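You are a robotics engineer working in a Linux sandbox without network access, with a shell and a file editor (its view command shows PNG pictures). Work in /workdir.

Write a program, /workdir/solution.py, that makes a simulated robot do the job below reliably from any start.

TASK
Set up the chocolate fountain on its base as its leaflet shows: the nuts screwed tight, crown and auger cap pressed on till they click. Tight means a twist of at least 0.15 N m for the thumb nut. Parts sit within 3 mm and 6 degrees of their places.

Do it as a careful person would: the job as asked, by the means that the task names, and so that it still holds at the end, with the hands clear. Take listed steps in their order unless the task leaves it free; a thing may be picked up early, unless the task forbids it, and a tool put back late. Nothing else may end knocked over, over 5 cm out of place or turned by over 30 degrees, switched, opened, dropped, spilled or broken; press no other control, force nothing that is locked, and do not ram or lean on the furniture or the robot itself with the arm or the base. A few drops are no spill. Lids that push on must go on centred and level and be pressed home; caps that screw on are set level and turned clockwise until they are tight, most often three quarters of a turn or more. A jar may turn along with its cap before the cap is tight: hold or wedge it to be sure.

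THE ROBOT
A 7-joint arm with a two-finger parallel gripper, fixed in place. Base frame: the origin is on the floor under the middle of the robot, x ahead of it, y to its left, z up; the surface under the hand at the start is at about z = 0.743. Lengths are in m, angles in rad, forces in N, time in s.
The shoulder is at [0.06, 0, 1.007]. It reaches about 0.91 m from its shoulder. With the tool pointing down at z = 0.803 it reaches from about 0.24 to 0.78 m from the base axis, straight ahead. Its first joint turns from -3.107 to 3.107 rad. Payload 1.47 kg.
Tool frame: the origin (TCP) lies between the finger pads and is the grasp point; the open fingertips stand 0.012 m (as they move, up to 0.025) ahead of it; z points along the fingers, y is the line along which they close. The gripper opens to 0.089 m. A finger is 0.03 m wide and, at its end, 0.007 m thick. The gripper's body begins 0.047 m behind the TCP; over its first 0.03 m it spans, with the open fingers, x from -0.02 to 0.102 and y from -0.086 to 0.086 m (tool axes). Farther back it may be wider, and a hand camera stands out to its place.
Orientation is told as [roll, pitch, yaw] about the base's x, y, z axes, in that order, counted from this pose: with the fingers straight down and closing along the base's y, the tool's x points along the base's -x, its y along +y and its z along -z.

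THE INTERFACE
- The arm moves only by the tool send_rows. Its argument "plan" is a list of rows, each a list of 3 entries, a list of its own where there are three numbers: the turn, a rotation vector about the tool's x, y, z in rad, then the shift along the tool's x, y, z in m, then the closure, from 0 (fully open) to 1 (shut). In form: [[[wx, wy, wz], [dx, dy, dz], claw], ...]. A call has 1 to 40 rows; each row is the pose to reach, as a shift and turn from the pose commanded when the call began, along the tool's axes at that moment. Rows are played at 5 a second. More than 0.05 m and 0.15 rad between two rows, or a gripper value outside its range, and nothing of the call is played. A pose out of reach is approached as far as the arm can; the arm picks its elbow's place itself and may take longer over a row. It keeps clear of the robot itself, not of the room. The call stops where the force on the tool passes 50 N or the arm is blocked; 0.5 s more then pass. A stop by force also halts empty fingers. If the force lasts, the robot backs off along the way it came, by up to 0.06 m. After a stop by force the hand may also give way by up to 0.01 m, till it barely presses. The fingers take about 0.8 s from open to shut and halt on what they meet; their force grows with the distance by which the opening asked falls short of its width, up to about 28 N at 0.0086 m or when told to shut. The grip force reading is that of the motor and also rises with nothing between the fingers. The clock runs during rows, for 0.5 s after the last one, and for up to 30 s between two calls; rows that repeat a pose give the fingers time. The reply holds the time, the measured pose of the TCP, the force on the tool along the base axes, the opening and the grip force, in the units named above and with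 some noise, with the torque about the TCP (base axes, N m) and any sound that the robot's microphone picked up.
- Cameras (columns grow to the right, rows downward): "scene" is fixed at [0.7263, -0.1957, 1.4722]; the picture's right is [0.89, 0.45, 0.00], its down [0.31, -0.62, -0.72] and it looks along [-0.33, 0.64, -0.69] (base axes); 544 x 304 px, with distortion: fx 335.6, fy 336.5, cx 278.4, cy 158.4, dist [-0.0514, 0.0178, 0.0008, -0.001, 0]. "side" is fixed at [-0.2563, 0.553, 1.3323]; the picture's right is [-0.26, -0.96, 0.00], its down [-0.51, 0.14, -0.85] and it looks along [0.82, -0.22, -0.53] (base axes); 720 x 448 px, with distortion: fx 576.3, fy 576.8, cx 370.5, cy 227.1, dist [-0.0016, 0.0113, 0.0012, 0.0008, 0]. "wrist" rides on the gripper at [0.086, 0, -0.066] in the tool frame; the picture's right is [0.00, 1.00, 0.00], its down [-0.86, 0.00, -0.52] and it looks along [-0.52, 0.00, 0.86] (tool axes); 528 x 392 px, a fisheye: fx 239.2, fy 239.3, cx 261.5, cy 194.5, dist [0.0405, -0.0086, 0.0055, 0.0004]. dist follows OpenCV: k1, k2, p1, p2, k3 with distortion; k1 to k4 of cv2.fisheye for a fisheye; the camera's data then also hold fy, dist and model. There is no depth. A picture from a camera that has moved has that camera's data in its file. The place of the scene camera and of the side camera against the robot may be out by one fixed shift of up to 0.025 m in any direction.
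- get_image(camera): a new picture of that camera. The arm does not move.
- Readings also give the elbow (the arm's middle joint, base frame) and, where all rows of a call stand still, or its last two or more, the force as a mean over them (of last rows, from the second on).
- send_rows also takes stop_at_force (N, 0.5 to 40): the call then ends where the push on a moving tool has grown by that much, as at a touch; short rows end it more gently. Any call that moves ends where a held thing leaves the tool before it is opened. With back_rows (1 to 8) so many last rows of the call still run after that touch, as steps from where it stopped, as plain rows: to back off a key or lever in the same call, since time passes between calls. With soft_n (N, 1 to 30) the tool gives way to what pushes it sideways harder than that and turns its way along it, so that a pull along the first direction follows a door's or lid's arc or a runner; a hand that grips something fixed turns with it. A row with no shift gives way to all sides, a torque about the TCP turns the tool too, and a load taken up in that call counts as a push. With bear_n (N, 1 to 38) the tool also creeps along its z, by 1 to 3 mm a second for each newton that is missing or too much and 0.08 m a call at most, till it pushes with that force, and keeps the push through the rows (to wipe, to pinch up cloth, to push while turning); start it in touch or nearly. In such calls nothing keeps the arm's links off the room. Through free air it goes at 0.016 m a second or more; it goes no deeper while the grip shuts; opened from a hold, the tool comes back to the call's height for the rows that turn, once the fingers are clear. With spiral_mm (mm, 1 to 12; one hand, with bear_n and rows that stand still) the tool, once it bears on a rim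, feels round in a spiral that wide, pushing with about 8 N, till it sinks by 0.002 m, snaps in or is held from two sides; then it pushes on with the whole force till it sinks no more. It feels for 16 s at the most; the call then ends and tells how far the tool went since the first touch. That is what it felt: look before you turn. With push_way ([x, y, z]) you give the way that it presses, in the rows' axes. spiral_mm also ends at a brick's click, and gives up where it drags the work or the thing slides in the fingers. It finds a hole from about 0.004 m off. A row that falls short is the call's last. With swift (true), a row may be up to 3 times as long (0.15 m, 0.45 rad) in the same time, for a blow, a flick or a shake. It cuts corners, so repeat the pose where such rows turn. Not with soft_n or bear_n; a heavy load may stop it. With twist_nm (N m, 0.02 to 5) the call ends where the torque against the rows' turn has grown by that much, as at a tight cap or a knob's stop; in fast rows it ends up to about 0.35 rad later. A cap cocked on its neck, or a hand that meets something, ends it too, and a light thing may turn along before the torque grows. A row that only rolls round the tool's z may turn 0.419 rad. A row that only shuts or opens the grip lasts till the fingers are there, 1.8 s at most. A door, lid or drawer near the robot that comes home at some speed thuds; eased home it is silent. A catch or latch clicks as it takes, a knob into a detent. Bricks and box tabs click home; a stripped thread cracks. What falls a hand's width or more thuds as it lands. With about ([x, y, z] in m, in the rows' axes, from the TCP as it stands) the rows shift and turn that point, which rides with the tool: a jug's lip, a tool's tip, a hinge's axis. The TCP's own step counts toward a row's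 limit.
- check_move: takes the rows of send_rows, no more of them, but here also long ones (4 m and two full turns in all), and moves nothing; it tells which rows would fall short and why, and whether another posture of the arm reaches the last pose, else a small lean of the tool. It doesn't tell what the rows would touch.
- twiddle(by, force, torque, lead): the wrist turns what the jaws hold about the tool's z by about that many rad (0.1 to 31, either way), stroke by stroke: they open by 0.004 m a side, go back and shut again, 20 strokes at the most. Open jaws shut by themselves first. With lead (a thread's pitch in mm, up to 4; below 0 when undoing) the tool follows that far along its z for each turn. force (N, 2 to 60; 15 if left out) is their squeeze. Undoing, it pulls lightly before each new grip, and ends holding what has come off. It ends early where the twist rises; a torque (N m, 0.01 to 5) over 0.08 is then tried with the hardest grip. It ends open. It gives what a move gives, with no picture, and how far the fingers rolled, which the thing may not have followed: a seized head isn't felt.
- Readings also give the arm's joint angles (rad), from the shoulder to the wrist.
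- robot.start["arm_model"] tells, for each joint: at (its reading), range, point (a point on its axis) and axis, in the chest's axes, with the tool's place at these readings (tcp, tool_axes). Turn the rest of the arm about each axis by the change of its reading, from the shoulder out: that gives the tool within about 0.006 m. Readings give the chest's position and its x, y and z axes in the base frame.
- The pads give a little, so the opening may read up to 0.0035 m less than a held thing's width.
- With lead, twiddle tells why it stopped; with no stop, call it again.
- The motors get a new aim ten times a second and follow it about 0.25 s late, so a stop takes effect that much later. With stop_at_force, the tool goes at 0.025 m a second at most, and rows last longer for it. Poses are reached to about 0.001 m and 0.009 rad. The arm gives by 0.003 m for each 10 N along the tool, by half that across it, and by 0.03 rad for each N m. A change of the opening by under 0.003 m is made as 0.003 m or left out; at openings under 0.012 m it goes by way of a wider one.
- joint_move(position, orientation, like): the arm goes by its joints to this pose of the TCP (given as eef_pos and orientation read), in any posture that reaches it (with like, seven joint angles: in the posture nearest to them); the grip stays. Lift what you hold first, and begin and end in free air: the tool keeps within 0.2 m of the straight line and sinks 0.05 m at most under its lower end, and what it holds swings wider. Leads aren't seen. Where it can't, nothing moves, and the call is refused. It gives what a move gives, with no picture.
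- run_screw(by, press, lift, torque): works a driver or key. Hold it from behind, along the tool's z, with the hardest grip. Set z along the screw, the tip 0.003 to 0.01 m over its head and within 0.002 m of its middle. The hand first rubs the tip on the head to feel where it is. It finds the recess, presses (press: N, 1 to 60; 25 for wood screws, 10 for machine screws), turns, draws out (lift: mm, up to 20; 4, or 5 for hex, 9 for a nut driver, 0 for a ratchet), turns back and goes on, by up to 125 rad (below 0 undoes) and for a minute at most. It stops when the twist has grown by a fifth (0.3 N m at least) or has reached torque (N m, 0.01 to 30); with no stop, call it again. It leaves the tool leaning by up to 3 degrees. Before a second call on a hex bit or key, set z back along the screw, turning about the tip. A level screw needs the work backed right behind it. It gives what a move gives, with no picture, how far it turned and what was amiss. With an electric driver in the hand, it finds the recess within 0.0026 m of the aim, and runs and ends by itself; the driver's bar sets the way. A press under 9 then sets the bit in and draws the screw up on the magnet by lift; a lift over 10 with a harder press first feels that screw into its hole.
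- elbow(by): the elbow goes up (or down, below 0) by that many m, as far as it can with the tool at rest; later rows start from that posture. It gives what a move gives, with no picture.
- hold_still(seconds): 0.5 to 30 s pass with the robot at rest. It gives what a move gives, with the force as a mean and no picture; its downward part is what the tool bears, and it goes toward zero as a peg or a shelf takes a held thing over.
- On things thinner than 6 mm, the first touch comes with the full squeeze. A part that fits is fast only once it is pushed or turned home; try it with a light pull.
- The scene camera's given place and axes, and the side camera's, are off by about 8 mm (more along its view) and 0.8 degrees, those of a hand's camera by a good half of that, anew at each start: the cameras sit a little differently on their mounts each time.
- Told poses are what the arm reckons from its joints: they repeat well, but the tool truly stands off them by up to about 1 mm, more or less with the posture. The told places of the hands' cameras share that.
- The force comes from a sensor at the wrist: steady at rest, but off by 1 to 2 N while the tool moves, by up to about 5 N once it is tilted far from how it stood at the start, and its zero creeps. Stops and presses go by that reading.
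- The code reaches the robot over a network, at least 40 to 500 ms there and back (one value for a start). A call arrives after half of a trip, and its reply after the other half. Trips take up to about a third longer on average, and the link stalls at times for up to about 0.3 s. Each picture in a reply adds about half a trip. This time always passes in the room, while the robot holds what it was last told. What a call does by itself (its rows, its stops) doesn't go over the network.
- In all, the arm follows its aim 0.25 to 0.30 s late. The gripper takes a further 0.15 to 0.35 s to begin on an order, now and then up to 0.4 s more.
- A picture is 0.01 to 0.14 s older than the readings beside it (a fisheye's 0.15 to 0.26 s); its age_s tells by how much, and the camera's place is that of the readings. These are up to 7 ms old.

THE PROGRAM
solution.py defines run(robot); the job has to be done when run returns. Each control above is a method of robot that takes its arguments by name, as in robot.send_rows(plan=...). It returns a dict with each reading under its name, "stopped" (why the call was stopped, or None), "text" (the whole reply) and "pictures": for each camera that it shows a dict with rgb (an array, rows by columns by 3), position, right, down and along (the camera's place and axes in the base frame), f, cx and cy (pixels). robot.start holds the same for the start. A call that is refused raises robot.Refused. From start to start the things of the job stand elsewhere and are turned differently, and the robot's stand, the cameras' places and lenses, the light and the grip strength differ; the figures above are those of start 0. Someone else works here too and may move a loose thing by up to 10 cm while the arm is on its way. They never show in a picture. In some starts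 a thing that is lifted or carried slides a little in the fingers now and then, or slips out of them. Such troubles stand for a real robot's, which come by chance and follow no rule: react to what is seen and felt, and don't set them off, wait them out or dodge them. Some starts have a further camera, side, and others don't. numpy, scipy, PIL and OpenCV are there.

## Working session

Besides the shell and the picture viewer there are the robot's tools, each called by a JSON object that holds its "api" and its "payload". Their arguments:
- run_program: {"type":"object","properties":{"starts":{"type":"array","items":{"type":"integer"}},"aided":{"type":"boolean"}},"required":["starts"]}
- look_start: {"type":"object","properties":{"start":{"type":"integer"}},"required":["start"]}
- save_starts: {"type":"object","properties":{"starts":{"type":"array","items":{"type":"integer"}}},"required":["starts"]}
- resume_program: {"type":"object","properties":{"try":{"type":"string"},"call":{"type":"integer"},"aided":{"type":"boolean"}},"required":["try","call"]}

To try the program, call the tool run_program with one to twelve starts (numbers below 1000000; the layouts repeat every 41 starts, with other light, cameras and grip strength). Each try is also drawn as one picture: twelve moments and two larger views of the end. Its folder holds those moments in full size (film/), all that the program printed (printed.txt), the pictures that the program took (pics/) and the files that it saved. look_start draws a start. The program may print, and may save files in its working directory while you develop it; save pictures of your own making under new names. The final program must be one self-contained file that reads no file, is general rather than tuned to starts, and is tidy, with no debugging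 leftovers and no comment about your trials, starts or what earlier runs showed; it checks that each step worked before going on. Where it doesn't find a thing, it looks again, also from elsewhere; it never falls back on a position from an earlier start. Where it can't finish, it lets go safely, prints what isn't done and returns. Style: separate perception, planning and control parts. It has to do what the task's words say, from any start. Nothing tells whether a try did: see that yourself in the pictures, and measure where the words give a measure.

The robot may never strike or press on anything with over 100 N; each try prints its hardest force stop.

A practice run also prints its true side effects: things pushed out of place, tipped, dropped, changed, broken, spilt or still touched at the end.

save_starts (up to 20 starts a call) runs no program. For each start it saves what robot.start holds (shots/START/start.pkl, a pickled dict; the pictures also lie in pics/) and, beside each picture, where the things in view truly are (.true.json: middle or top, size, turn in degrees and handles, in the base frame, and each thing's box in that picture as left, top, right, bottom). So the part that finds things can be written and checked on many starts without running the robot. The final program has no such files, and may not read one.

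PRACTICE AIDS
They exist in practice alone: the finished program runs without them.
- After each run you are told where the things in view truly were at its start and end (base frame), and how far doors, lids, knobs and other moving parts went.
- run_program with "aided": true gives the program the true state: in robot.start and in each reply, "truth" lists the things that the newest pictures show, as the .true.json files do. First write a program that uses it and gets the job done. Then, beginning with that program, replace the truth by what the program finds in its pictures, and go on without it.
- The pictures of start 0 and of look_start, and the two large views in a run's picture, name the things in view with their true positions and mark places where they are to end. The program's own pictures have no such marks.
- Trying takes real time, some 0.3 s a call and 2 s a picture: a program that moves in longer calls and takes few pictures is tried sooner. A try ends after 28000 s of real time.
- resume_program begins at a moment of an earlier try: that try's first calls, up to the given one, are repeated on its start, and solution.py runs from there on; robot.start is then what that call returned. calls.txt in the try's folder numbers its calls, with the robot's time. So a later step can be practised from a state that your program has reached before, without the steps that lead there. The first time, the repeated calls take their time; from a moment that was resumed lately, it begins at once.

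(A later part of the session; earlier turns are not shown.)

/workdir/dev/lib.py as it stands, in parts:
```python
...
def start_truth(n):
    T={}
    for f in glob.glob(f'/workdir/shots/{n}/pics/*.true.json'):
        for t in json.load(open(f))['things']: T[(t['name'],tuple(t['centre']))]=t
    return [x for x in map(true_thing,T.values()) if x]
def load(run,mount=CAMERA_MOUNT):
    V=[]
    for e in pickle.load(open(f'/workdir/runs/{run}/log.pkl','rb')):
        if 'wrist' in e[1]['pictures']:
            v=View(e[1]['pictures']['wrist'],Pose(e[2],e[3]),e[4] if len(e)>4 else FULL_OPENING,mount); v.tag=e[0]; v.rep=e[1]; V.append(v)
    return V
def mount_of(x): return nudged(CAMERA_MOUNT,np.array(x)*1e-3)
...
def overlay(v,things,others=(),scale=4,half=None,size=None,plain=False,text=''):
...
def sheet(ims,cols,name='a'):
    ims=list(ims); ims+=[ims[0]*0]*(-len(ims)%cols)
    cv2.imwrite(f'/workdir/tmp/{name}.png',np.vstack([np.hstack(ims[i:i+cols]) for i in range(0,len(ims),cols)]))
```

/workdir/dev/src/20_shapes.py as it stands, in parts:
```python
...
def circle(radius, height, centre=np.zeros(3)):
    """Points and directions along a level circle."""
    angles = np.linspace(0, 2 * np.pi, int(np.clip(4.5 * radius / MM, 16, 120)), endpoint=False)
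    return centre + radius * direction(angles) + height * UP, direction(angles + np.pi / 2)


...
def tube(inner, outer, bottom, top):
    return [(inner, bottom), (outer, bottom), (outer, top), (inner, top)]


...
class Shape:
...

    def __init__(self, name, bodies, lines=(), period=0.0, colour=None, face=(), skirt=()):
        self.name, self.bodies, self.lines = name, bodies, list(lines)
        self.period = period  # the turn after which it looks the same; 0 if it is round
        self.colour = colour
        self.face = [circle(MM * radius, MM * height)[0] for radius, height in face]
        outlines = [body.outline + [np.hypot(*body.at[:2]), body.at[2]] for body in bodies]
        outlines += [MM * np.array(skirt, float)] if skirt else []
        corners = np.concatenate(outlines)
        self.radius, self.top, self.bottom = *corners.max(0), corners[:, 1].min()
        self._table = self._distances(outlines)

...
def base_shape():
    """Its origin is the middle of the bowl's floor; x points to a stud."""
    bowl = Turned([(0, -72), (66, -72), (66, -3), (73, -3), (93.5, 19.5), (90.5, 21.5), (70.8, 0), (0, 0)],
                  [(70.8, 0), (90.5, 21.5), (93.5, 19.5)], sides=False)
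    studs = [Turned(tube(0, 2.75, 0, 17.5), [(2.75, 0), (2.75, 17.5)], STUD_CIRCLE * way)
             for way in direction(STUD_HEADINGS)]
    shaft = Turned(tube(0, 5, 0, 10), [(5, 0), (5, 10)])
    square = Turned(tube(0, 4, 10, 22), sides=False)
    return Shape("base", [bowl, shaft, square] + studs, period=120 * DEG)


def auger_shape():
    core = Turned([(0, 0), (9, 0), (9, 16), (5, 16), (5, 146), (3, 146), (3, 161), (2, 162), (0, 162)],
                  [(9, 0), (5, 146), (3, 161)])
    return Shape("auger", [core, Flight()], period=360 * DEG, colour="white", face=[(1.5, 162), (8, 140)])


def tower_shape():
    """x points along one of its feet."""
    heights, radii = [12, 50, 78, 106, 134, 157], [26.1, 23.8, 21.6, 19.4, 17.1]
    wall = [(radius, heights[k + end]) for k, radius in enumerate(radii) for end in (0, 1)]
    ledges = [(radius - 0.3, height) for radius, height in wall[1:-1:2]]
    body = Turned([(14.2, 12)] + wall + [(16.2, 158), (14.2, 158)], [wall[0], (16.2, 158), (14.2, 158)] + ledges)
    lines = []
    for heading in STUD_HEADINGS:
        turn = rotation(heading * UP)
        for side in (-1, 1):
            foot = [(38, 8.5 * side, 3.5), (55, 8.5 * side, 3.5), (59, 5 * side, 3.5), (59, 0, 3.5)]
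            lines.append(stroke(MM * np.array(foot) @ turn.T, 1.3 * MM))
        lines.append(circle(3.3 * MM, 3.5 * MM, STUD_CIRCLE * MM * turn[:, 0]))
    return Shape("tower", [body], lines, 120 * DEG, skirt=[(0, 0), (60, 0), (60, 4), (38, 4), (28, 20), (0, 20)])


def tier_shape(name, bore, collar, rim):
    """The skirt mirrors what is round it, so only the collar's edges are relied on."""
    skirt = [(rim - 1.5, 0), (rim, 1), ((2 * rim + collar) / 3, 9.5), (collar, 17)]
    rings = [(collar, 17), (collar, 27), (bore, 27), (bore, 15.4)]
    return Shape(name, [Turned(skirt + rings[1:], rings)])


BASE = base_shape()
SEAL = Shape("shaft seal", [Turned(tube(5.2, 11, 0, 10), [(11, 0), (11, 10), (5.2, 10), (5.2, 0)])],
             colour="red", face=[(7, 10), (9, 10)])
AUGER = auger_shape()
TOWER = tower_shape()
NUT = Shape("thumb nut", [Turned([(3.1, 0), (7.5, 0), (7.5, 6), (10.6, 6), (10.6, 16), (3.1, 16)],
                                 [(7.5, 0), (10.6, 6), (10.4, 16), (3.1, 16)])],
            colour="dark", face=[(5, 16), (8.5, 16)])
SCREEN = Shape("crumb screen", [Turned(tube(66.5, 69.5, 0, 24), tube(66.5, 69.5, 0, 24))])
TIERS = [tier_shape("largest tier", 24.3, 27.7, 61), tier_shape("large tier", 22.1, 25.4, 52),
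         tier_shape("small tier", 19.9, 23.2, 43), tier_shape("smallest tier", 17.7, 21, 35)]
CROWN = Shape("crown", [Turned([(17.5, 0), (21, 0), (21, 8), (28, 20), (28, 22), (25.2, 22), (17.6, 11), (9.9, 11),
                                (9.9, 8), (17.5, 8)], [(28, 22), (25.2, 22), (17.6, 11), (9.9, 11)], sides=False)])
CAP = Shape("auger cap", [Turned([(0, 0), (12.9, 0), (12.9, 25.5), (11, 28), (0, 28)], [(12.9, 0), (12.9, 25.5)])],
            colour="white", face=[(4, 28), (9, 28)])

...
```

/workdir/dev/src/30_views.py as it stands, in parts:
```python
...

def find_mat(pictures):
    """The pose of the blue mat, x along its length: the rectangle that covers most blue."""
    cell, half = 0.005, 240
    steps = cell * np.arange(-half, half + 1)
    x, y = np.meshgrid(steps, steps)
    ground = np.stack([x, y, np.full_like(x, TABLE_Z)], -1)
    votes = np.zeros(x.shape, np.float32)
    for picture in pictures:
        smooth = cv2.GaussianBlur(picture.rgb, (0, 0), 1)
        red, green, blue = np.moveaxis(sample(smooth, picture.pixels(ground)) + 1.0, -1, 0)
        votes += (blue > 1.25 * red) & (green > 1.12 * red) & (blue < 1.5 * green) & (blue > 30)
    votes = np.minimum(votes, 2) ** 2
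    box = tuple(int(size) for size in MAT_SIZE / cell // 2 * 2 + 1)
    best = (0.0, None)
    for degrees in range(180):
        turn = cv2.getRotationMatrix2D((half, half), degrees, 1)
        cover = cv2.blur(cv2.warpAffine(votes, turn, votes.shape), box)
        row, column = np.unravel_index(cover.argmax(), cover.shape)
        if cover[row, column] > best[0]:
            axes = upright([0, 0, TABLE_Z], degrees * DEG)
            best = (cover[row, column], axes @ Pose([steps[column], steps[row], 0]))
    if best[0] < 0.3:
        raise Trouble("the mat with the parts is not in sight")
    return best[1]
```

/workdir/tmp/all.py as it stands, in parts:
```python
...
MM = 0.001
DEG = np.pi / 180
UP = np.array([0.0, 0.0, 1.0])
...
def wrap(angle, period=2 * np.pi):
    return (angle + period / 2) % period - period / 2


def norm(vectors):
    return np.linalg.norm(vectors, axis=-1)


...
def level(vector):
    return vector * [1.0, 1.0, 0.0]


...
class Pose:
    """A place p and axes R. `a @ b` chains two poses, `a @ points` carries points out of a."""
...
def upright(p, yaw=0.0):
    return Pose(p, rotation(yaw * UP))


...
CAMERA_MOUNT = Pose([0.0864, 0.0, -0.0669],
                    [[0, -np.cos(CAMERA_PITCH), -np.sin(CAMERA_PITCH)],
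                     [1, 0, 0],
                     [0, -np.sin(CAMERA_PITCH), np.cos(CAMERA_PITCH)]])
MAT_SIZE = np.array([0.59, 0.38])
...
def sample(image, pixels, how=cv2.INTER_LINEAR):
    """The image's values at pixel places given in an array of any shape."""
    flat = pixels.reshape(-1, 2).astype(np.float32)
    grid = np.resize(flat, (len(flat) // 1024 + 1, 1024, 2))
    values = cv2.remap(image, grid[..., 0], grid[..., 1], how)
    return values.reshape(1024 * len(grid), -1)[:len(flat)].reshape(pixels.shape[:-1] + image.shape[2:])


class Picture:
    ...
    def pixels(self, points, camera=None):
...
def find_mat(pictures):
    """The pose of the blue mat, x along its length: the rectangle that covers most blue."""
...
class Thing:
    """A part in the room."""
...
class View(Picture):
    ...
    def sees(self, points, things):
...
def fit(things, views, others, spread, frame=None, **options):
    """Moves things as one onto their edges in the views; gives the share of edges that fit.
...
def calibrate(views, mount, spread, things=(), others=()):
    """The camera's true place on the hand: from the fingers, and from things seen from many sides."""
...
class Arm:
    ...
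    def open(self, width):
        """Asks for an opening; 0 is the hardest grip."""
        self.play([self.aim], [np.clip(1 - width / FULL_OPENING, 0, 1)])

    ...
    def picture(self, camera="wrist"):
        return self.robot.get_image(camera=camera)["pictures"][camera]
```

```bash
cd /workdir && python3 - <<'E'
p='dev/src/20_shapes.py'; s=open(p).read()
s=s.replace('''    def __init__(self, name, bodies, lines=(), period=0.0, colour=None, face=(), skirt=()):''','''    def __init__(self, name, bodies, lines=(), period=0.0, marks=(), colour=None, skirt=()):''')
s=s.replace('''        self.colour = colour
        self.face = [circle(MM * radius, MM * height)[0] for radius, height in face]
''','''        self.marks = MM * np.array(marks)  # circles to search for: edges, or of the part's colour
        self.colour = colour
''')
s=s.replace('studs, period=120 * DEG)','studs, period=120 * DEG, marks=[(70.8, 0), (93.5, 19.5)])')
s=s.replace('colour="white", face=[(1.5, 162), (8, 140)])','marks=[(8, 138), (6, 75)], colour="white")')
s=s.replace('''lines, 120 * DEG, skirt=[(0, 0), (60, 0), (60, 4), (38, 4), (28, 20), (0, 20)])''','''lines, 120 * DEG, marks=[(14.2, 158), (16.5, 158), (19.2, 134)],
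                 skirt=[(0, 0), (60, 0), (60, 4), (38, 4), (28, 20), (0, 20)])''')
s=s.replace('rings[1:], rings)])','rings[1:], rings)], marks=rings[1:3])')
s=s.replace('colour="red", face=[(7, 10), (9, 10)])','marks=[(8, 10)], colour="red")')
s=s.replace('colour="dark", face=[(5, 16), (8.5, 16)])','marks=[(7, 16)], colour="dark")')
s=s.replace('tube(66.5, 69.5, 0, 24))])','tube(66.5, 69.5, 0, 24))],\n               marks=[(66.5, 24), (69.5, 24)])')
s=s.replace('(9.9, 11)], sides=False)])','(9.9, 11)], sides=False)],\n              marks=[(28, 22), (9.9, 11)])')
s=s.replace('colour="white", face=[(4, 28), (9, 28)])','marks=[(8, 27)], colour="white")')
open(p,'w').write(s)
E
cat > dev/src/32_search.py <<'E'
def has_colour(colour, relative):
    """Which colours, told as multiples of the mat's, are a part's red, dark or white."""
    red, green, blue = np.moveaxis(relative, -1, 0)
    if colour == "red":
        return (red > 2.3 * green) & (green > 0.15) & (green < 1.2) & (red > 0.9)
    grey = (red > 1.12 * green) & (red < 1.7 * green) & (blue > 0.72 * green)
    return grey & ((green < 0.9) if colour == "dark" else (green > 1.2))


def colour_of_mat(mat, views):
    spots = mat @ np.array([(x, y, 0) for x in np.linspace(-0.25, 0.25, 30) for y in np.linspace(-0.16, 0.16, 20)])
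    return np.median(np.concatenate([sample(view.rgb, view.pixels(spots[view.sees(spots, [])]))
                                     for view in views]), 0)


class TopView:
    """Views laid onto level planes. What truly lies in a plane is at one place in all of them."""

    CELL = 1.25 * MM

    def __init__(self, views, frame, size, mat_colour):
        x, y = np.meshgrid(*(np.arange(-length / 2, length / 2, self.CELL) for length in size))
        self.ground = frame @ np.stack([x, y, 0 * x], -1)
        self.views, self.mat_colour = views, mat_colour
        self.layers = {}

    def _layer(self, height):
        if height not in self.layers:
            plane = self.ground + height * UP
            self.layers[height] = []
            for view in self.views:
                coarse = plane[::6, ::6]
                seen = view.sees(coarse.reshape(-1, 3), []).reshape(coarse.shape[:2])
                sight = view.camera.p - coarse
                weight = seen * np.clip(sight[..., 2], 0, None) ** 2 / np.maximum(norm(sight), 0.2) ** 4
                weight = cv2.resize(weight.astype(np.float32), plane.shape[1::-1])
                self.layers[height].append((sample(view.rgb, view.pixels(plane)), weight))
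        return self.layers[height]

    def _blend(self, height, measure):
        layer = self._layer(height)
        return sum(measure(image) * weight for image, weight in layer) / (sum(weight for _, weight in layer) + 1)

    @staticmethod
    def _edge_ways(image):
        """Edge directions as complex numbers of twice the angle, so that opposite ways agree."""
        image = image.astype(np.float32)
        gradient = cv2.Sobel(image, -1, 1, 0) + 1j * cv2.Sobel(image, -1, 0, 1)
        doubled = (gradient ** 2).mean(2)
        return doubled / (np.abs(doubled) + 40 ** 2)

    def _ring_score(self, radius, height):
        reach = int(radius / self.CELL) + 4
        offsets = np.arange(-reach, reach + 1) + 1j * np.arange(-reach, reach + 1)[:, None]
        band = np.exp(-(np.abs(offsets) - radius / self.CELL) ** 2)
        kernel = band * np.exp(2j * np.angle(offsets)) / band.sum()
        ways = self._blend(height, self._edge_ways)
        return sum(cv2.filter2D(part(ways).astype(np.float32), -1, part(kernel), borderType=cv2.BORDER_CONSTANT)
                   for part in (np.real, np.imag))

    def _spot_score(self, colour, radius, height):
        share = self._blend(height, lambda image: has_colour(colour, image / self.mat_colour)).astype(np.float32)
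        inner, outer = (cv2.GaussianBlur(share, (0, 0), scale * radius / self.CELL) for scale in (0.7, 2.5))
        return inner - outer

    def candidates(self, shape, taken, count):
        """The likeliest places of a part, away from the things already found."""
        heights = shape.marks[:, 1] - shape.bottom
        score = np.mean([self._spot_score(shape.colour, radius, height) if shape.colour
                         else self._ring_score(radius, height)
                         for radius, height in zip(shape.marks[:, 0], heights)], 0)
        for thing in taken:
            score[norm(level(self.ground - thing.pose.p)) < footprint(thing.shape) + 0.5 * footprint(shape)] = -1
        for _ in range(count):
            place = self.ground.reshape(-1, 3)[score.argmax()]
            if score.max() < 0.08:
                return
            yield place - shape.bottom * UP, score.max()
            score[norm(self.ground - place) < 12 * MM] = -1


def footprint(shape):
    """The radius within which no other part can stand."""
    return {BASE: 0.066, TOWER: 0.026}.get(shape, 0.9 * shape.radius)


def colour_share(thing, views, others, mat_colour):
    """How much of a part's marked face shows its colour."""
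    points = thing.pose @ np.concatenate([circle(*mark)[0] for mark in thing.shape.marks])
    hits = [has_colour(thing.shape.colour, sample(view.rgb, view.pixels(points[view.sees(points, others)])) / mat_colour)
            for view in views]
    return np.concatenate(hits + [[False]]).mean()


def fit_among(thing, poses, views, others, spread):
    """Fits a thing from each of several first guesses, and keeps the best."""
    middle = (thing.shape.top + thing.shape.bottom) / 2 * UP
    results = []
    for pose in poses:
        thing.pose = pose
        share = fit([thing], views, others, spread, Pose(pose @ middle), rounds=1, tries=300) if len(poses) > 1 else 1
        results.append((share, thing.pose))
    thing.pose = max(results, key=lambda result: result[0])[1]
    return fit([thing], views, others, spread, Pose(thing.pose @ middle))


def nearest_views(views, point, count=4):
    seeing = [view for view in views if view.sees(point[None], [])[0]]
    return sorted(seeing, key=lambda view: norm(view.camera.p - point))[:count]


def settle(thing, views, others):
    """Fits a part that stands on the table, starting from its rough place."""
    shape = thing.shape
    lean = 8 * DEG if shape in (SEAL, NUT) else 3 * DEG if shape is CAP else 0 if shape in (BASE, AUGER) else 1 * DEG
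    lift = 0.5 * MM if shape in (BASE, AUGER) else 1.2 * MM
    share = fit_among(thing, [thing.pose], views, others, [2.5 * MM, 2.5 * MM, lift, lean, lean, 0])
    if shape.period:
        step = 4 * MM / shape.radius if shape is AUGER else 6 * DEG
        turns = [thing.pose @ upright([0, 0, 0], yaw) for yaw in np.arange(0, shape.period, step)]
        fit_among(thing, turns, views, others, [0.3 * MM, 0.3 * MM, 0, 0, 0, step / 2])
        share = fit_among(thing, [thing.pose], views, others, [1 * MM, 1 * MM, lift, lean, lean, step / 3])
    return share


E
cat > dev/t14.py <<'E'
exec(open('/workdir/dev/lib.py').read())
for n in map(int,sys.argv[1:]):
    V=load(f'021_start{n}'); T=start_truth(n); t0=time.time()
    m,s=calibrate(V,CAMERA_MOUNT,[4*MM,4*MM,10*MM]+[0.012]*3); V=V[:7]
    mat=find_mat(V); mc=colour_of_mat(mat,V); top=TopView(V,mat,MAT_SIZE+0.24,mc); found=[]
    print(n,'t',round(time.time()-t0,1))
    for shape in [BASE,TOWER,AUGER,SCREEN]+TIERS+[CROWN,CAP,SEAL,NUT]:
        out=[]; R=[]
        for p,sc in top.candidates(shape,found,5 if shape is NUT else 2):
            th=Thing(shape,Pose(p)); Vs=nearest_views(V,p+shape.top*UP); s=settle(th,Vs,found); c=colour_share(th,Vs,found,mc) if shape.colour else 1
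            tr=min([t for t in T if t.shape is shape],key=lambda t:norm(t.pose.p-th.pose.p)); d=(th.pose.p-tr.pose.p)*1e3; R.append((sc,th))
            out.append(f'[{sc:.2f} {s:.2f} {c:.1f} '+(f'd={d.round(1)} t{th.pose.tilt/DEG:.0f}/{tr.tilt}'+(f' y{wrap(th.pose.yaw-tr.pose.yaw,shape.period)/DEG:.1f}' if shape.period else '') if norm(d)<15 else 'X')+']')
        found+=[r[1] for r in R[:3 if shape is NUT else 1]]
        if shape is BASE: m,s=calibrate(V,m,[1*MM]*3+[0.007]*3,found)
        print('  ',shape.name[:9].ljust(9),*out)
    print('   t',round(time.time()-t0,1))
E
python3 dev/t14.py 0 2 7
```

```text
0 t 0.8
   base      [0.67 0.64 1.0 d=[ 0.3 -1.4 -0.7] t0/0 y0.4] [0.17 0.64 1.0 d=[ 0.3 -1.4 -0.7] t0/0 y0.4]
   tower     [0.65 0.71 1.0 d=[ 0.3 -1.  -0.4] t0/0 y0.3] [0.26 0.17 1.0 X]
   auger     [0.40 0.12 0.6 X] [0.39 0.61 0.8 d=[-0.2 -0.5 -0. ] t0/0 y6.4]
   crumb scr [0.78 0.75 1.0 d=[-0.  -0.1 -0.6] t0/0] [0.30 0.74 1.0 d=[-0.  -0.1 -0.6] t0/0]
   largest t [0.60 0.58 1.0 X] [0.46 0.51 1.0 X]
   large tie [0.67 0.75 1.0 d=[-0.3 -0.5 -0.6] t1/0] [0.54 0.53 1.0 X]
   small tie [0.72 0.81 1.0 d=[-0.6 -0.3 -1. ] t0/0] [0.53 0.51 1.0 X]
   smallest  [0.72 0.76 1.0 d=[ 0.1 -0.7 -0.7] t0/0] [0.35 0.43 1.0 X]
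   crown     [0.36 0.16 1.0 X] [0.27 0.16 1.0 X]
   auger cap [0.67 0.75 1.0 d=[-1.3  0.2 -0.7] t3/0] [0.44 0.20 0.8 X]
   shaft sea
   thumb nut [0.54 0.76 1.0 d=[ 1.6  1.  -0.2] t16/17] [0.51 0.79 1.0 d=[-0.6 -1.2 -1.2] t3/0] [0.49 0.24 0.9 X] [0.48 0.20 1.0 X] [0.48 0.65 0.8 d=[-0.6 -1.2 -0.7] t4/0]
   t 17.9
2 t 0.7
   base      [0.55 0.35 1.0 d=[1.3 2.2 0.9] t0/0 y0.1] [0.15 0.35 1.0 d=[1.5 2.2 1.1] t0/0 y0.4]
   tower     [0.60 0.47 1.0 d=[-0.4  1.1  0.8] t0/0 y-0.0] [0.43 0.19 1.0 X]
   auger     [0.41 0.48 0.8 d=[0.4 1.1 0.9] t0/0 y3.4] [0.40 0.11 0.7 X]
   crumb scr [0.67 0.56 1.0 d=[-0.1  1.   0.1] t0/0] [0.28 0.56 1.0 d=[-0.1  1.   0. ] t0/0]
   largest t [0.71 0.64 1.0 d=[-0.1  1.7  1.6] t1/0] [0.55 0.53 1.0 X]
   large tie [0.55 0.57 1.0 d=[0.8 0.5 0.2] t1/0] [0.50 0.45 1.0 X]
   small tie [0.65 0.69 1.0 d=[0.8 0.3 0.7] t0/0] [0.51 0.44 1.0 X]
   smallest  [0.67 0.69 1.0 d=[ 1.2  0.2 -0.3] t1/0] [0.32 0.29 1.0 X]
   crown     [0.70 0.66 1.0 d=[0.4 0.5 0.1] t1/0] [0.29 0.15 1.0 X]
   auger cap [0.66 0.71 1.0 d=[0.9 0.3 0.6] t1/0] [0.48 0.24 1.0 X]
   shaft sea [0.40 0.81 1.0 d=[0.9 0.9 1. ] t5/0] [0.20 0.81 1.0 d=[1.4 0.9 1. ] t8/0]
   thumb nut [0.64 0.64 0.9 d=[-1.1  0.6 -0.9] t4/0] [0.63 0.62 0.9 d=[ 0.3 -0.1 -0.6] t3/0] [0.58 0.60 0.9 d=[-0.2  0.3 -0.8] t4/0] [0.52 0.19 0.9 X] [0.45 0.23 0.9 X]
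   t 16.7
7 t 0.7
   base      [0.61 0.52 1.0 d=[-0.3  1.  -0.6] t0/0 y0.4] [0.18 0.52 1.0 d=[-0.3  1.  -0.6] t0/0 y0.4]
   tower     [0.62 0.47 1.0 d=[-0.7  0.9 -1.1] t0/0 y-0.1] [0.53 0.14 1.0 X]
   auger     [0.42 0.42 0.8 d=[-0.6  0.4  0.9] t0/0 y34.7] [0.37 0.00 0.0 X]
   crumb scr [0.70 0.55 1.0 d=[ 0.1 -0.2 -0.6] t1/0] [0.33 0.55 1.0 d=[ 0.1 -0.2 -0.6] t1/0]
   largest t [0.75 0.62 1.0 d=[-0.3  1.6 -0.1] t1/0] [0.55 0.45 1.0 X]
   large tie [0.57 0.56 1.0 d=[-0.1  0.7  0. ] t1/0] [0.48 0.42 1.0 X]
   small tie [0.63 0.65 1.0 d=[-0.4  0.9 -0.7] t1/0] [0.45 0.41 1.0 X]
   smallest  [0.62 0.59 1.0 d=[-0.7  0.6  0. ] t0/0] [0.30 0.25 1.0 X]
   crown     [0.79 0.59 1.0 d=[-0.1  0.7  0.3] t1/0] [0.35 0.12 1.0 X]
   auger cap [0.67 0.68 1.0 d=[-1.3  0.7  0.5] t3/0] [0.49 0.20 1.0 X]
   shaft sea [0.57 0.79 1.0 d=[-0.4  0.2  0.3] t4/0] [0.23 0.79 1.0 d=[-0.5  0.2  0.3] t5/0]
   thumb nut [0.65 0.69 0.9 d=[-0.6  0.7 -1. ] t3/0] [0.63 0.55 1.0 d=[-1.9  0.  -0.8] t6/0] [0.61 0.57 1.0 d=[-0.3  0.9 -0.4] t1/0] [0.49 0.15 0.8 X] [0.47 0.25 0.9 X]
   t 16.3
```

```bash
cd /workdir && cat > dev/t15.py <<'E'
exec(open('/workdir/dev/lib.py').read())
M=pickle.load(open('/workdir/tmp/mounts.pkl','rb')); ims=[]
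for n,names in ((0,['largest','seal']),(7,['auger'])):
  V=load(f'021_start{n}',mount_of(M[n]))[:7]; T=start_truth(n)
  for name in names:
    th=[t for t in T if name in t.shape.name][0]; oth=[t for t in T if t is not th]
    Vs=nearest_views(V,th.pose@(th.shape.top*UP)); print(name,settle(th,Vs,oth))
    for v in (Vs*3)[:3]: ims+=[overlay(v,[th],oth,size=300,plain=True,text=v.tag),overlay(v,[th],oth,size=300)]
sheet(ims,6)
V=load(f'021_start0',mount_of(M[0]))[:7]; mat=find_mat(V); print(mat.p,mat.yaw/DEG,colour_of_mat(mat,V))
E
python3 dev/t15.py
```

```text
largest 0.7757822897320139
seal 0.8223411018087536
auger 0.4445578249552296
[0.48 0.4  0.74] 134.0 [66. 92. 94.]
```

View /workdir/tmp/a.png

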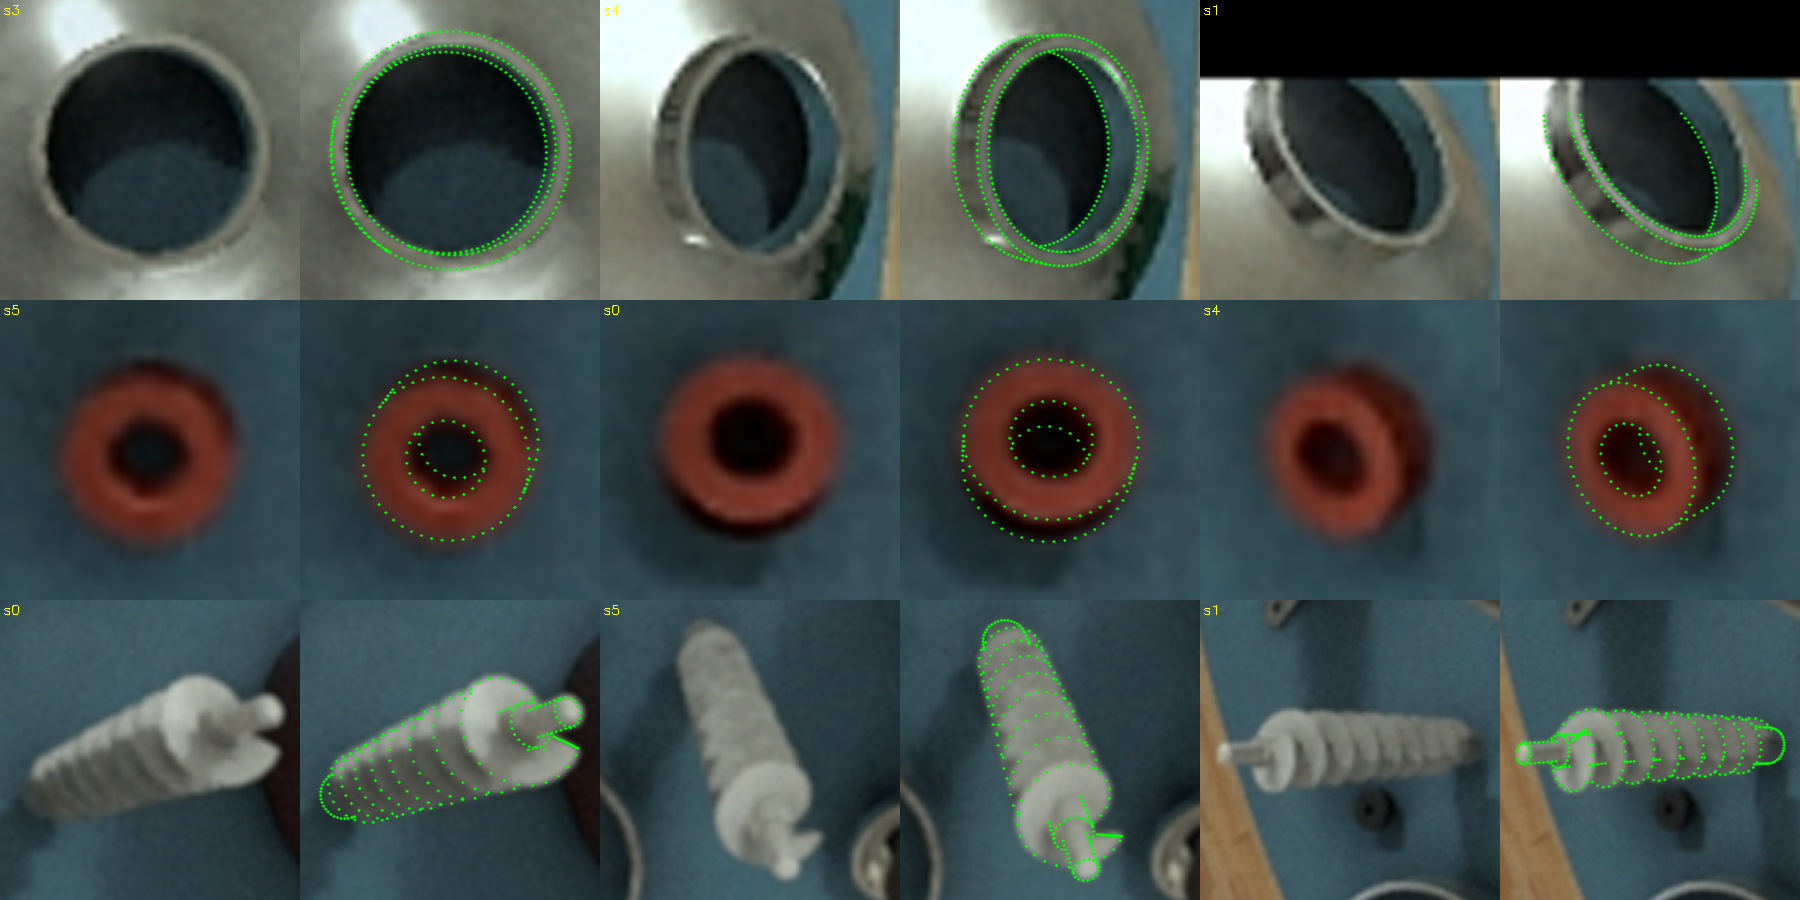

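```bash
cd /workdir && python3 - <<'E'
p='dev/src/32_search.py'; s=open(p).read()
s=s.replace('''    return np.median(np.concatenate([sample(view.rgb, view.pixels(spots[view.sees(spots, [])]))
                                     for view in views]), 0)
''','''    colours = np.concatenate([sample(view.rgb, view.pixels(spots[view.sees(spots, [])])) for view in views])
    return np.median(colours[is_blue(colours)], 0)
''')
s+='''def detect(wanted, views, top_view, known):
    """Finds the wanted shapes (a list, with repeats) among the known things. Best fits go first."""
    found = []
    for group in ([BASE], [TOWER], [SCREEN], TIERS + [CROWN], [AUGER], [CAP, SEAL, NUT]):
        options = []
        for shape in (shape for shape in group if shape in wanted):
            for place, _ in top_view.candidates(shape, known + found, 3 + len(group) // 2 + wanted.count(shape)):
                thing = Thing(shape, Pose(place))
                near = nearest_views(views, place + shape.top * UP)
                share = settle(thing, near, known + found)
                if shape.colour:
                    share *= min(1, colour_share(thing, near, known + found, top_view.mat_colour) / 0.6)
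                options.append((share, thing))
        for share, thing in sorted(options, key=lambda option: -option[0]):
            free = all(norm(level(thing.pose.p - other.pose.p)) > 0.8 * (footprint(thing.shape) + footprint(other.shape))
                       for other in found)
            if share > 0.3 and free and sum(other.shape is thing.shape for other in found) < wanted.count(thing.shape):
                thing.share = share
                found.append(thing)
    return found


'''
s=s.replace('''    share = fit_among(thing, [thing.pose], views, others, [2.5 * MM, 2.5 * MM, lift, lean, lean, 0])
    if shape.period:''','''    share = fit_among(thing, [thing.pose], views, others, [2.5 * MM, 2.5 * MM, lift, lean, lean, 0])
    if shape.period and share > 0.2:''')
open(p,'w').write(s)
p='dev/src/30_views.py'; s=open(p).read()
s=s.replace('''        red, green, blue = np.moveaxis(sample(smooth, picture.pixels(ground)) + 1.0, -1, 0)
        votes += (blue > 1.25 * red) & (green > 1.12 * red) & (blue < 1.5 * green) & (blue > 30)
''','''        votes += is_blue(sample(smooth, picture.pixels(ground)))
''')
s=s.replace('''def find_mat(''','''def is_blue(colours):
    red, green, blue = np.moveaxis(colours + 1.0, -1, 0)
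    return (blue > 1.2 * red) & (green > 1.12 * red) & (blue < 1.5 * green) & (blue > 30)


def find_mat(''')
open(p,'w').write(s)
E
cat > dev/t14.py <<'E'
exec(open('/workdir/dev/lib.py').read())
W=[BASE,TOWER,AUGER,SCREEN]+TIERS+[CROWN,CAP,SEAL,NUT,NUT,NUT]
for n in map(int,sys.argv[1:]):
    V=load(f'021_start{n}'); T=start_truth(n); t0=time.time()
    m,s=calibrate(V,CAMERA_MOUNT,[4*MM,4*MM,10*MM]+[0.012]*3); V=V[:7]
    mat=find_mat(V); mc=colour_of_mat(mat,V); top=TopView(V,mat,MAT_SIZE+0.24,mc)
    F=detect([BASE],V,top,[]); m,s=calibrate(V,m,[1*MM]*3+[0.007]*3,F); F+=detect(W[1:],V,TopView(V,mat,MAT_SIZE+0.24,mc),F)
    print(n,len(F),'t',round(time.time()-t0,1),end=' ')
    for th in F:
        tr=min([t for t in T if t.shape is th.shape],key=lambda t:norm(t.pose.p-th.pose.p)); d=(th.pose.p-tr.pose.p)*1e3
        print(f'{th.shape.name[:7]} {th.share:.2f} {norm(d):.1f}'+(f' y{wrap(th.pose.yaw-tr.pose.yaw,th.shape.period)/DEG:.1f}' if th.shape.period else ''),end='| ')
    print()
E
python3 dev/t14.py 0 1 2 5 & python3 dev/t14.py 6 7 8 > tmp/o.txt; wait; cat tmp/o.txt
```

```text
0 14 t 42.2 base 0.64 1.5 y0.4| tower 0.71 1.1 y0.3| crumb s 0.75 0.6| small t 0.81 1.2| largest 0.76 1.2| smalles 0.76 1.0| large t 0.75 0.8| crown 0.71 0.4| auger 0.62 0.6 y2.4| shaft s 0.83 0.8| thumb n 0.79 1.5| thumb n 0.79 1.9| thumb n 0.76 1.9| auger c 0.75 1.6| 
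1 14 t 42.9 base 0.63 0.4 y0.3| tower 0.75 3.3 y0.5| crumb s 0.69 0.4| small t 0.80 0.8| smalles 0.77 1.1| large t 0.77 1.5| largest 0.75 1.4| crown 0.71 0.8| auger 0.60 0.9 y1.4| thumb n 0.81 1.0| shaft s 0.81 0.3| auger c 0.79 1.1| thumb n 0.75 1.5| thumb n 0.72 0.9| 
2 14 t 36.5 base 0.35 1.1 y0.4| tower 0.47 1.4 y-0.0| crumb s 0.56 1.0| smalles 0.69 1.3| small t 0.69 1.1| largest 0.64 2.3| large t 0.57 1.0| crown 0.57 0.7| auger 0.46 2.0 y27.1| shaft s 0.81 1.9| auger c 0.71 1.1| thumb n 0.64 1.5| thumb n 0.62 0.7| thumb n 0.60 0.9| 
5 14 t 21.0 base 0.61 1.2 y-0.3| tower 0.60 0.5 y-0.7| crumb s 0.70 0.3| largest 0.78 1.7| small t 0.77 1.3| smalles 0.77 1.2| crown 0.73 1.2| large t 0.71 1.4| auger 0.57 0.6 y-1.0| shaft s 0.84 0.8| thumb n 0.77 1.1| thumb n 0.76 1.6| auger c 0.75 1.1| thumb n 0.72 1.6| 
6 14 t 43.9 base 0.65 0.7 y-0.2| tower 0.66 2.0 y-0.6| crumb s 0.68 0.9| small t 0.78 0.8| crown 0.76 0.6| smalles 0.75 1.1| largest 0.69 1.4| large t 0.68 0.8| auger 0.57 0.5 y0.3| shaft s 0.80 0.8| thumb n 0.78 0.7| thumb n 0.78 0.7| thumb n 0.76 2.1| auger c 0.73 0.7| 
7 14 t 35.4 base 0.52 0.8 y0.4| tower 0.47 1.7 y-0.1| crumb s 0.55 0.6| small t 0.65 1.2| largest 0.62 1.6| crown 0.59 0.8| smalles 0.59 0.9| large t 0.55 0.7| auger 0.42 1.2 y36.5| shaft s 0.79 0.5| thumb n 0.69 1.4| auger c 0.68 1.5| thumb n 0.56 1.1| thumb n 0.55 2.0| 
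8 14 t 39.2 base 0.63 0.5 y0.0| tower 0.65 1.0 y-0.3| crumb s 0.70 1.1| smalles 0.81 1.3| small t 0.80 0.7| largest 0.76 0.7| large t 0.75 0.7| crown 0.67 1.1| auger 0.61 1.4 y26.8| thumb n 0.85 0.7| shaft s 0.82 1.4| thumb n 0.80 0.6| auger c 0.76 1.5| thumb n 0.74 3.0| 
```

```bash
cd /workdir && cat dev/exp/e7.py | head -30; for r in 013 014; do echo == $r; cut -c1-170 runs/${r}_start7/printed.txt | tail -28; done
```

```text
def run(robot):
    a=Arm(robot); a.claw=1.; B=np.array([0.5503,-0.107,0.815])
    g=np.array([-0.006,0,0.022]); lean=np.radians(-20); h=np.radians(-120); R=att(h,lean)
    G=a.p+a.R@g; print(G-B)
    a.move(a.cp+0.003*UP,hold=1,free=False); 
    # commanded pose of the earlier run: 25 steps down from the hover
    S=B+0.0497*dirv(h); a.cp=S+(0.019+0.0125+0.005-0.018+0.003)*UP-R@g; a.cR=R
    def arc(p0,p1,dz=0,**kw):
        n=int(np.ceil(abs(p1-p0)/8)); L=[]
        for k in range(1,n+1):
            Q=att(h+np.radians(p0+(p1-p0)*k/n),lean); L.append((G+dz*k/n*UP-Q@g,Q))
        return a.send(L+[L[-1]],f'arc{p1}',free=False,**kw)
    G=G-0.0005*UP
    a.move(G-R@g,R,hold=2,free=False)
    arc(0,-40); a.snap('n',names=['nut'])
    for k in range(9):
        a.grip(0.029,tag=None,rows=1); arc(-40,40); a.grip(0,rows=1)
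        arc(40,-40,twist_nm=0.2); 
        if k%2==0 or a.rep['stopped']:
            a.snap('n'); print([ (t['centre'],t['yaw'],t['tilt']) for t in a.find('nut') if t['centre'][2]>0.8])
        if a.rep['stopped']: break
        G[2]-=0.0003
== 013
11 arc40 t=125.4 p=[0.5279, -0.1625, 0.8559] o=[-0.005, -0.346, 1.749] F=[-1.0, -0.2, 0.0] T=[0.02, -0.13, -0.05] w=0.0296 g=0.0  
12 grip t=126.9 p=[0.5281, -0.1624, 0.856] o=[-0.005, -0.346, 1.749] F=[-0.4, -0.1, 0.1] T=[0.0, -0.13, -0.05] w=0.0216 g=28.0  
13 arc-40 t=129.7 p=[0.5127, -0.1536, 0.8555] o=[-0.003, -0.351, 0.348] F=[-1.3, 1.3, -0.6] T=[0.07, -0.15, 0.02] w=0.0216 g=27.9  
15 arc40 t=133.8 p=[0.5274, -0.1629, 0.856] o=[-0.001, -0.348, 1.747] F=[-1.2, -0.1, 0.1] T=[0.01, -0.15, -0.08] w=0.0289 g=0.0  
16 grip t=135.1 p=[0.528, -0.1628, 0.8559] o=[-0.003, -0.348, 1.747] F=[0.8, 0.1, 0.1] T=[-0.03, -0.21, -0.1] w=0.0221 g=27.8  
17 arc-40 t=138.0 p=[0.5125, -0.1537, 0.8557] o=[-0.003, -0.347, 0.347] F=[-4.2, 1.2, -0.1] T=[0.08, -0.08, 0.05] w=0.0221 g=27.7  
[([0.526, -0.15, 0.832], 142.0, 0)]
20 arc40 t=142.9 p=[0.5273, -0.1626, 0.8556] o=[0.002, -0.349, 1.745] F=[-0.9, 0.0, 0.1] T=[-0.01, -0.13, -0.06] w=0.0289 g=0.2  
21 grip t=144.3 p=[0.528, -0.1626, 0.8558] o=[-0.002, -0.349, 1.745] F=[0.9, -0.2, 0.2] T=[0.06, -0.24, -0.11] w=0.0216 g=27.7  
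22 arc-40 t=147.2 p=[0.5128, -0.1538, 0.8554] o=[0.001, -0.347, 0.351] F=[-1.4, 2.2, -0.6] T=[0.06, -0.12, 0.0] w=0.0216 g=28.0  
24 arc40 t=151.3 p=[0.5275, -0.1631, 0.8555] o=[-0.005, -0.346, 1.749] F=[-1.3, 0.1, 0.1] T=[-0.03, -0.18, -0.07] w=0.0283 g=0.0  
25 grip t=152.6 p=[0.528, -0.1629, 0.8556] o=[-0.007, -0.346, 1.747] F=[1.0, -0.1, 0.2] T=[0.03, -0.21, -0.08] w=0.0216 g=28.5  
26 arc-40 t=155.4 p=[0.5125, -0.1539, 0.8549] o=[-0.002, -0.347, 0.349] F=[-4.3, 2.7, -0.1] T=[-0.08, -0.2, 0.06] w=0.0216 g=27.8  
[([0.526, -0.15, 0.832], -18.0, 0)]
29 arc40 t=160.7 p=[0.5275, -0.1625, 0.8543] o=[-0.004, -0.349, 1.744] F=[-1.1, 0.1, 0.0] T=[-0.04, -0.16, -0.05] w=0.0289 g=0.0  
30 grip t=162.0 p=[0.5279, -0.1624, 0.8544] o=[-0.005, -0.349, 1.744] F=[0.3, 0.0, 0.3] T=[-0.01, -0.18, -0.07] w=0.0221 g=27.6  
31 arc-40 t=164.9 p=[0.5126, -0.1537, 0.8541] o=[-0.002, -0.351, 0.349] F=[-1.9, 2.6, -0.5] T=[-0.01, -0.1, 0.04] w=0.0221 g=27.6  
33 arc40 t=169.0 p=[0.5274, -0.1627, 0.8545] o=[-0.002, -0.349, 1.745] F=[-1.2, 0.2, -0.2] T=[-0.02, -0.18, -0.07] w=0.0289 g=0.0  
34 grip t=170.5 p=[0.5279, -0.1623, 0.8545] o=[-0.002, -0.349, 1.744] F=[0.2, -0.1, 0.0] T=[0.03, -0.2, -0.11] w=0.0216 g=28.2  
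35 arc-40 t=173.3 p=[0.5128, -0.1537, 0.8543] o=[0.002, -0.347, 0.344] F=[-1.5, 2.2, -1.0] T=[0.08, -0.16, 0.03] w=0.0213 g=27.7  
[([0.526, -0.15, 0.831], -177.0, 0)]
38 arc40 t=178.0 p=[0.5281, -0.1632, 0.854] o=[-0.004, -0.347, 1.749] F=[-1.2, 0.0, 0.3] T=[-0.03, -0.17, -0.08] w=0.0283 g=0.1  
39 grip t=179.4 p=[0.5282, -0.1632, 0.8542] o=[-0.003, -0.348, 1.747] F=[-1.0, 0.1, 0.3] T=[-0.03, -0.18, -0.08] w=0.0216 g=27.7  
40 arc-40 t=182.3 p=[0.5124, -0.154, 0.8538] o=[-0.002, -0.346, 0.347] F=[-3.8, 1.3, -0.7] T=[0.02, -0.07, 0.03] w=0.0216 g=28.2  
42 arc40 t=186.4 p=[0.5277, -0.1632, 0.8535] o=[0.0, -0.342, 1.747] F=[-0.9, 0.1, 0.0] T=[-0.02, -0.12, -0.05] w=0.0289 g=0.1  
43 grip t=187.7 p=[0.5281, -0.163, 0.8538] o=[-0.002, -0.342, 1.746] F=[1.2, 0.3, 0.0] T=[-0.04, -0.17, -0.07] w=0.0221 g=27.9  
44 arc-40 t=190.6 p=[0.5124, -0.154, 0.8532] o=[0.0, -0.349, 0.349] F=[-2.2, 2.5, -0.6] T=[-0.03, -0.06, 0.04] w=0.0221 g=27.6  
[([0.526, -0.15, 0.831], 23.0, 0)]
== 014
[([0.526, -0.15, 0.83], 10.0, 0)]
21 arc4 t=230.4 p=[0.5117, -0.1512, 0.8528] o=[-0.002, -0.352, 0.14] F=[-2.9, 3.4, 0.2] T=[-0.08, -0.02, 0.06] w=0.0213 g=28.0  
25 arc5 t=239.3 p=[0.512, -0.1514, 0.8523] o=[0.0, -0.348, 0.139] F=[-0.9, 3.3, -0.5] T=[0.04, -0.11, 0.04] w=0.0221 g=27.9  
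29 arc6 t=247.5 p=[0.5117, -0.1513, 0.8517] o=[-0.003, -0.349, 0.142] F=[-1.9, 3.5, -0.6] T=[-0.18, 0.02, 0.04] w=0.0216 g=28.2  
33 arc7 t=255.3 p=[0.5116, -0.1511, 0.8514] o=[-0.002, -0.345, 0.138] F=[-4.1, 2.6, -0.3] T=[-0.07, 0.0, 0.03] w=0.0221 g=27.5  
[([0.526, -0.15, 0.829], -48.0, 0)]
38 arc8 t=263.9 p=[0.512, -0.1512, 0.8513] o=[-0.006, -0.346, 0.14] F=[-1.4, 2.9, -0.7] T=[0.0, -0.05, 0.04] w=0.0216 g=27.7  
42 arc9 t=272.0 p=[0.512, -0.1514, 0.8512] o=[-0.003, -0.347, 0.145] F=[-2.6, 3.1, -0.1] T=[-0.03, -0.09, 0.04] w=0.0221 g=27.7  
46 arc10 t=280.2 p=[0.512, -0.1514, 0.8506] o=[-0.005, -0.347, 0.141] F=[-1.9, 2.8, -0.7] T=[0.03, -0.09, 0.02] w=0.0216 g=27.7  
50 arc11 t=288.4 p=[0.512, -0.1514, 0.8502] o=[-0.002, -0.347, 0.141] F=[-1.3, 3.2, -1.2] T=[-0.05, -0.13, 0.02] w=0.0216 g=27.5  
[([0.526, -0.15, 0.827], -105.0, 0)]
55 arc12 t=296.7 p=[0.5116, -0.1513, 0.8504] o=[-0.004, -0.349, 0.136] F=[-3.6, 2.1, 0.3] T=[-0.03, -0.07, 0.01] w=0.0216 g=28.1  
59 arc13 t=304.9 p=[0.5118, -0.1516, 0.8498] o=[-0.002, -0.347, 0.142] F=[-1.2, 0.9, -0.7] T=[0.15, -0.17, 0.05] w=0.0213 g=27.5 stopped in row 14: the torque grew by the
[([0.526, -0.15, 0.827], 53.0, 0)]
time_s: 304.9
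eef_pos: [0.5118, -0.1516, 0.8498]
orientation: [-0.002, -0.347, 0.142]
wrist_force: [-1.2, 0.9, -0.7]
torque: [0.15, -0.17, 0.05]
gripper_width: 0.0213
grip_force: 27.5
joint angles: [0.045, 0.066, -0.38, 2.445, 0.518, 0.367, 2.21]
elbow: [0.1291, -0.0161, 1.2959]
joints allow a turn about the tool's z of: [0.873, -5.236]
chest position: [0.0001, -0.0, 1.0072]
chest axes: [[1.0, 0.0, 0.0], [0.0, 1.0, 0.0], [0.0, 0.0, 1.0]]
stopped in row 14: the torque grew by the amount asked; the commanded pose is now the measured one
61 still t=306.3 p=[0.5118, -0.1516, 0.8498] o=[-0.002, -0.347, 0.143] F=[-0.8, 0.0, -1.0] T=[0.07, -0.21, 0.01] w=0.0213 g=27.9  
```

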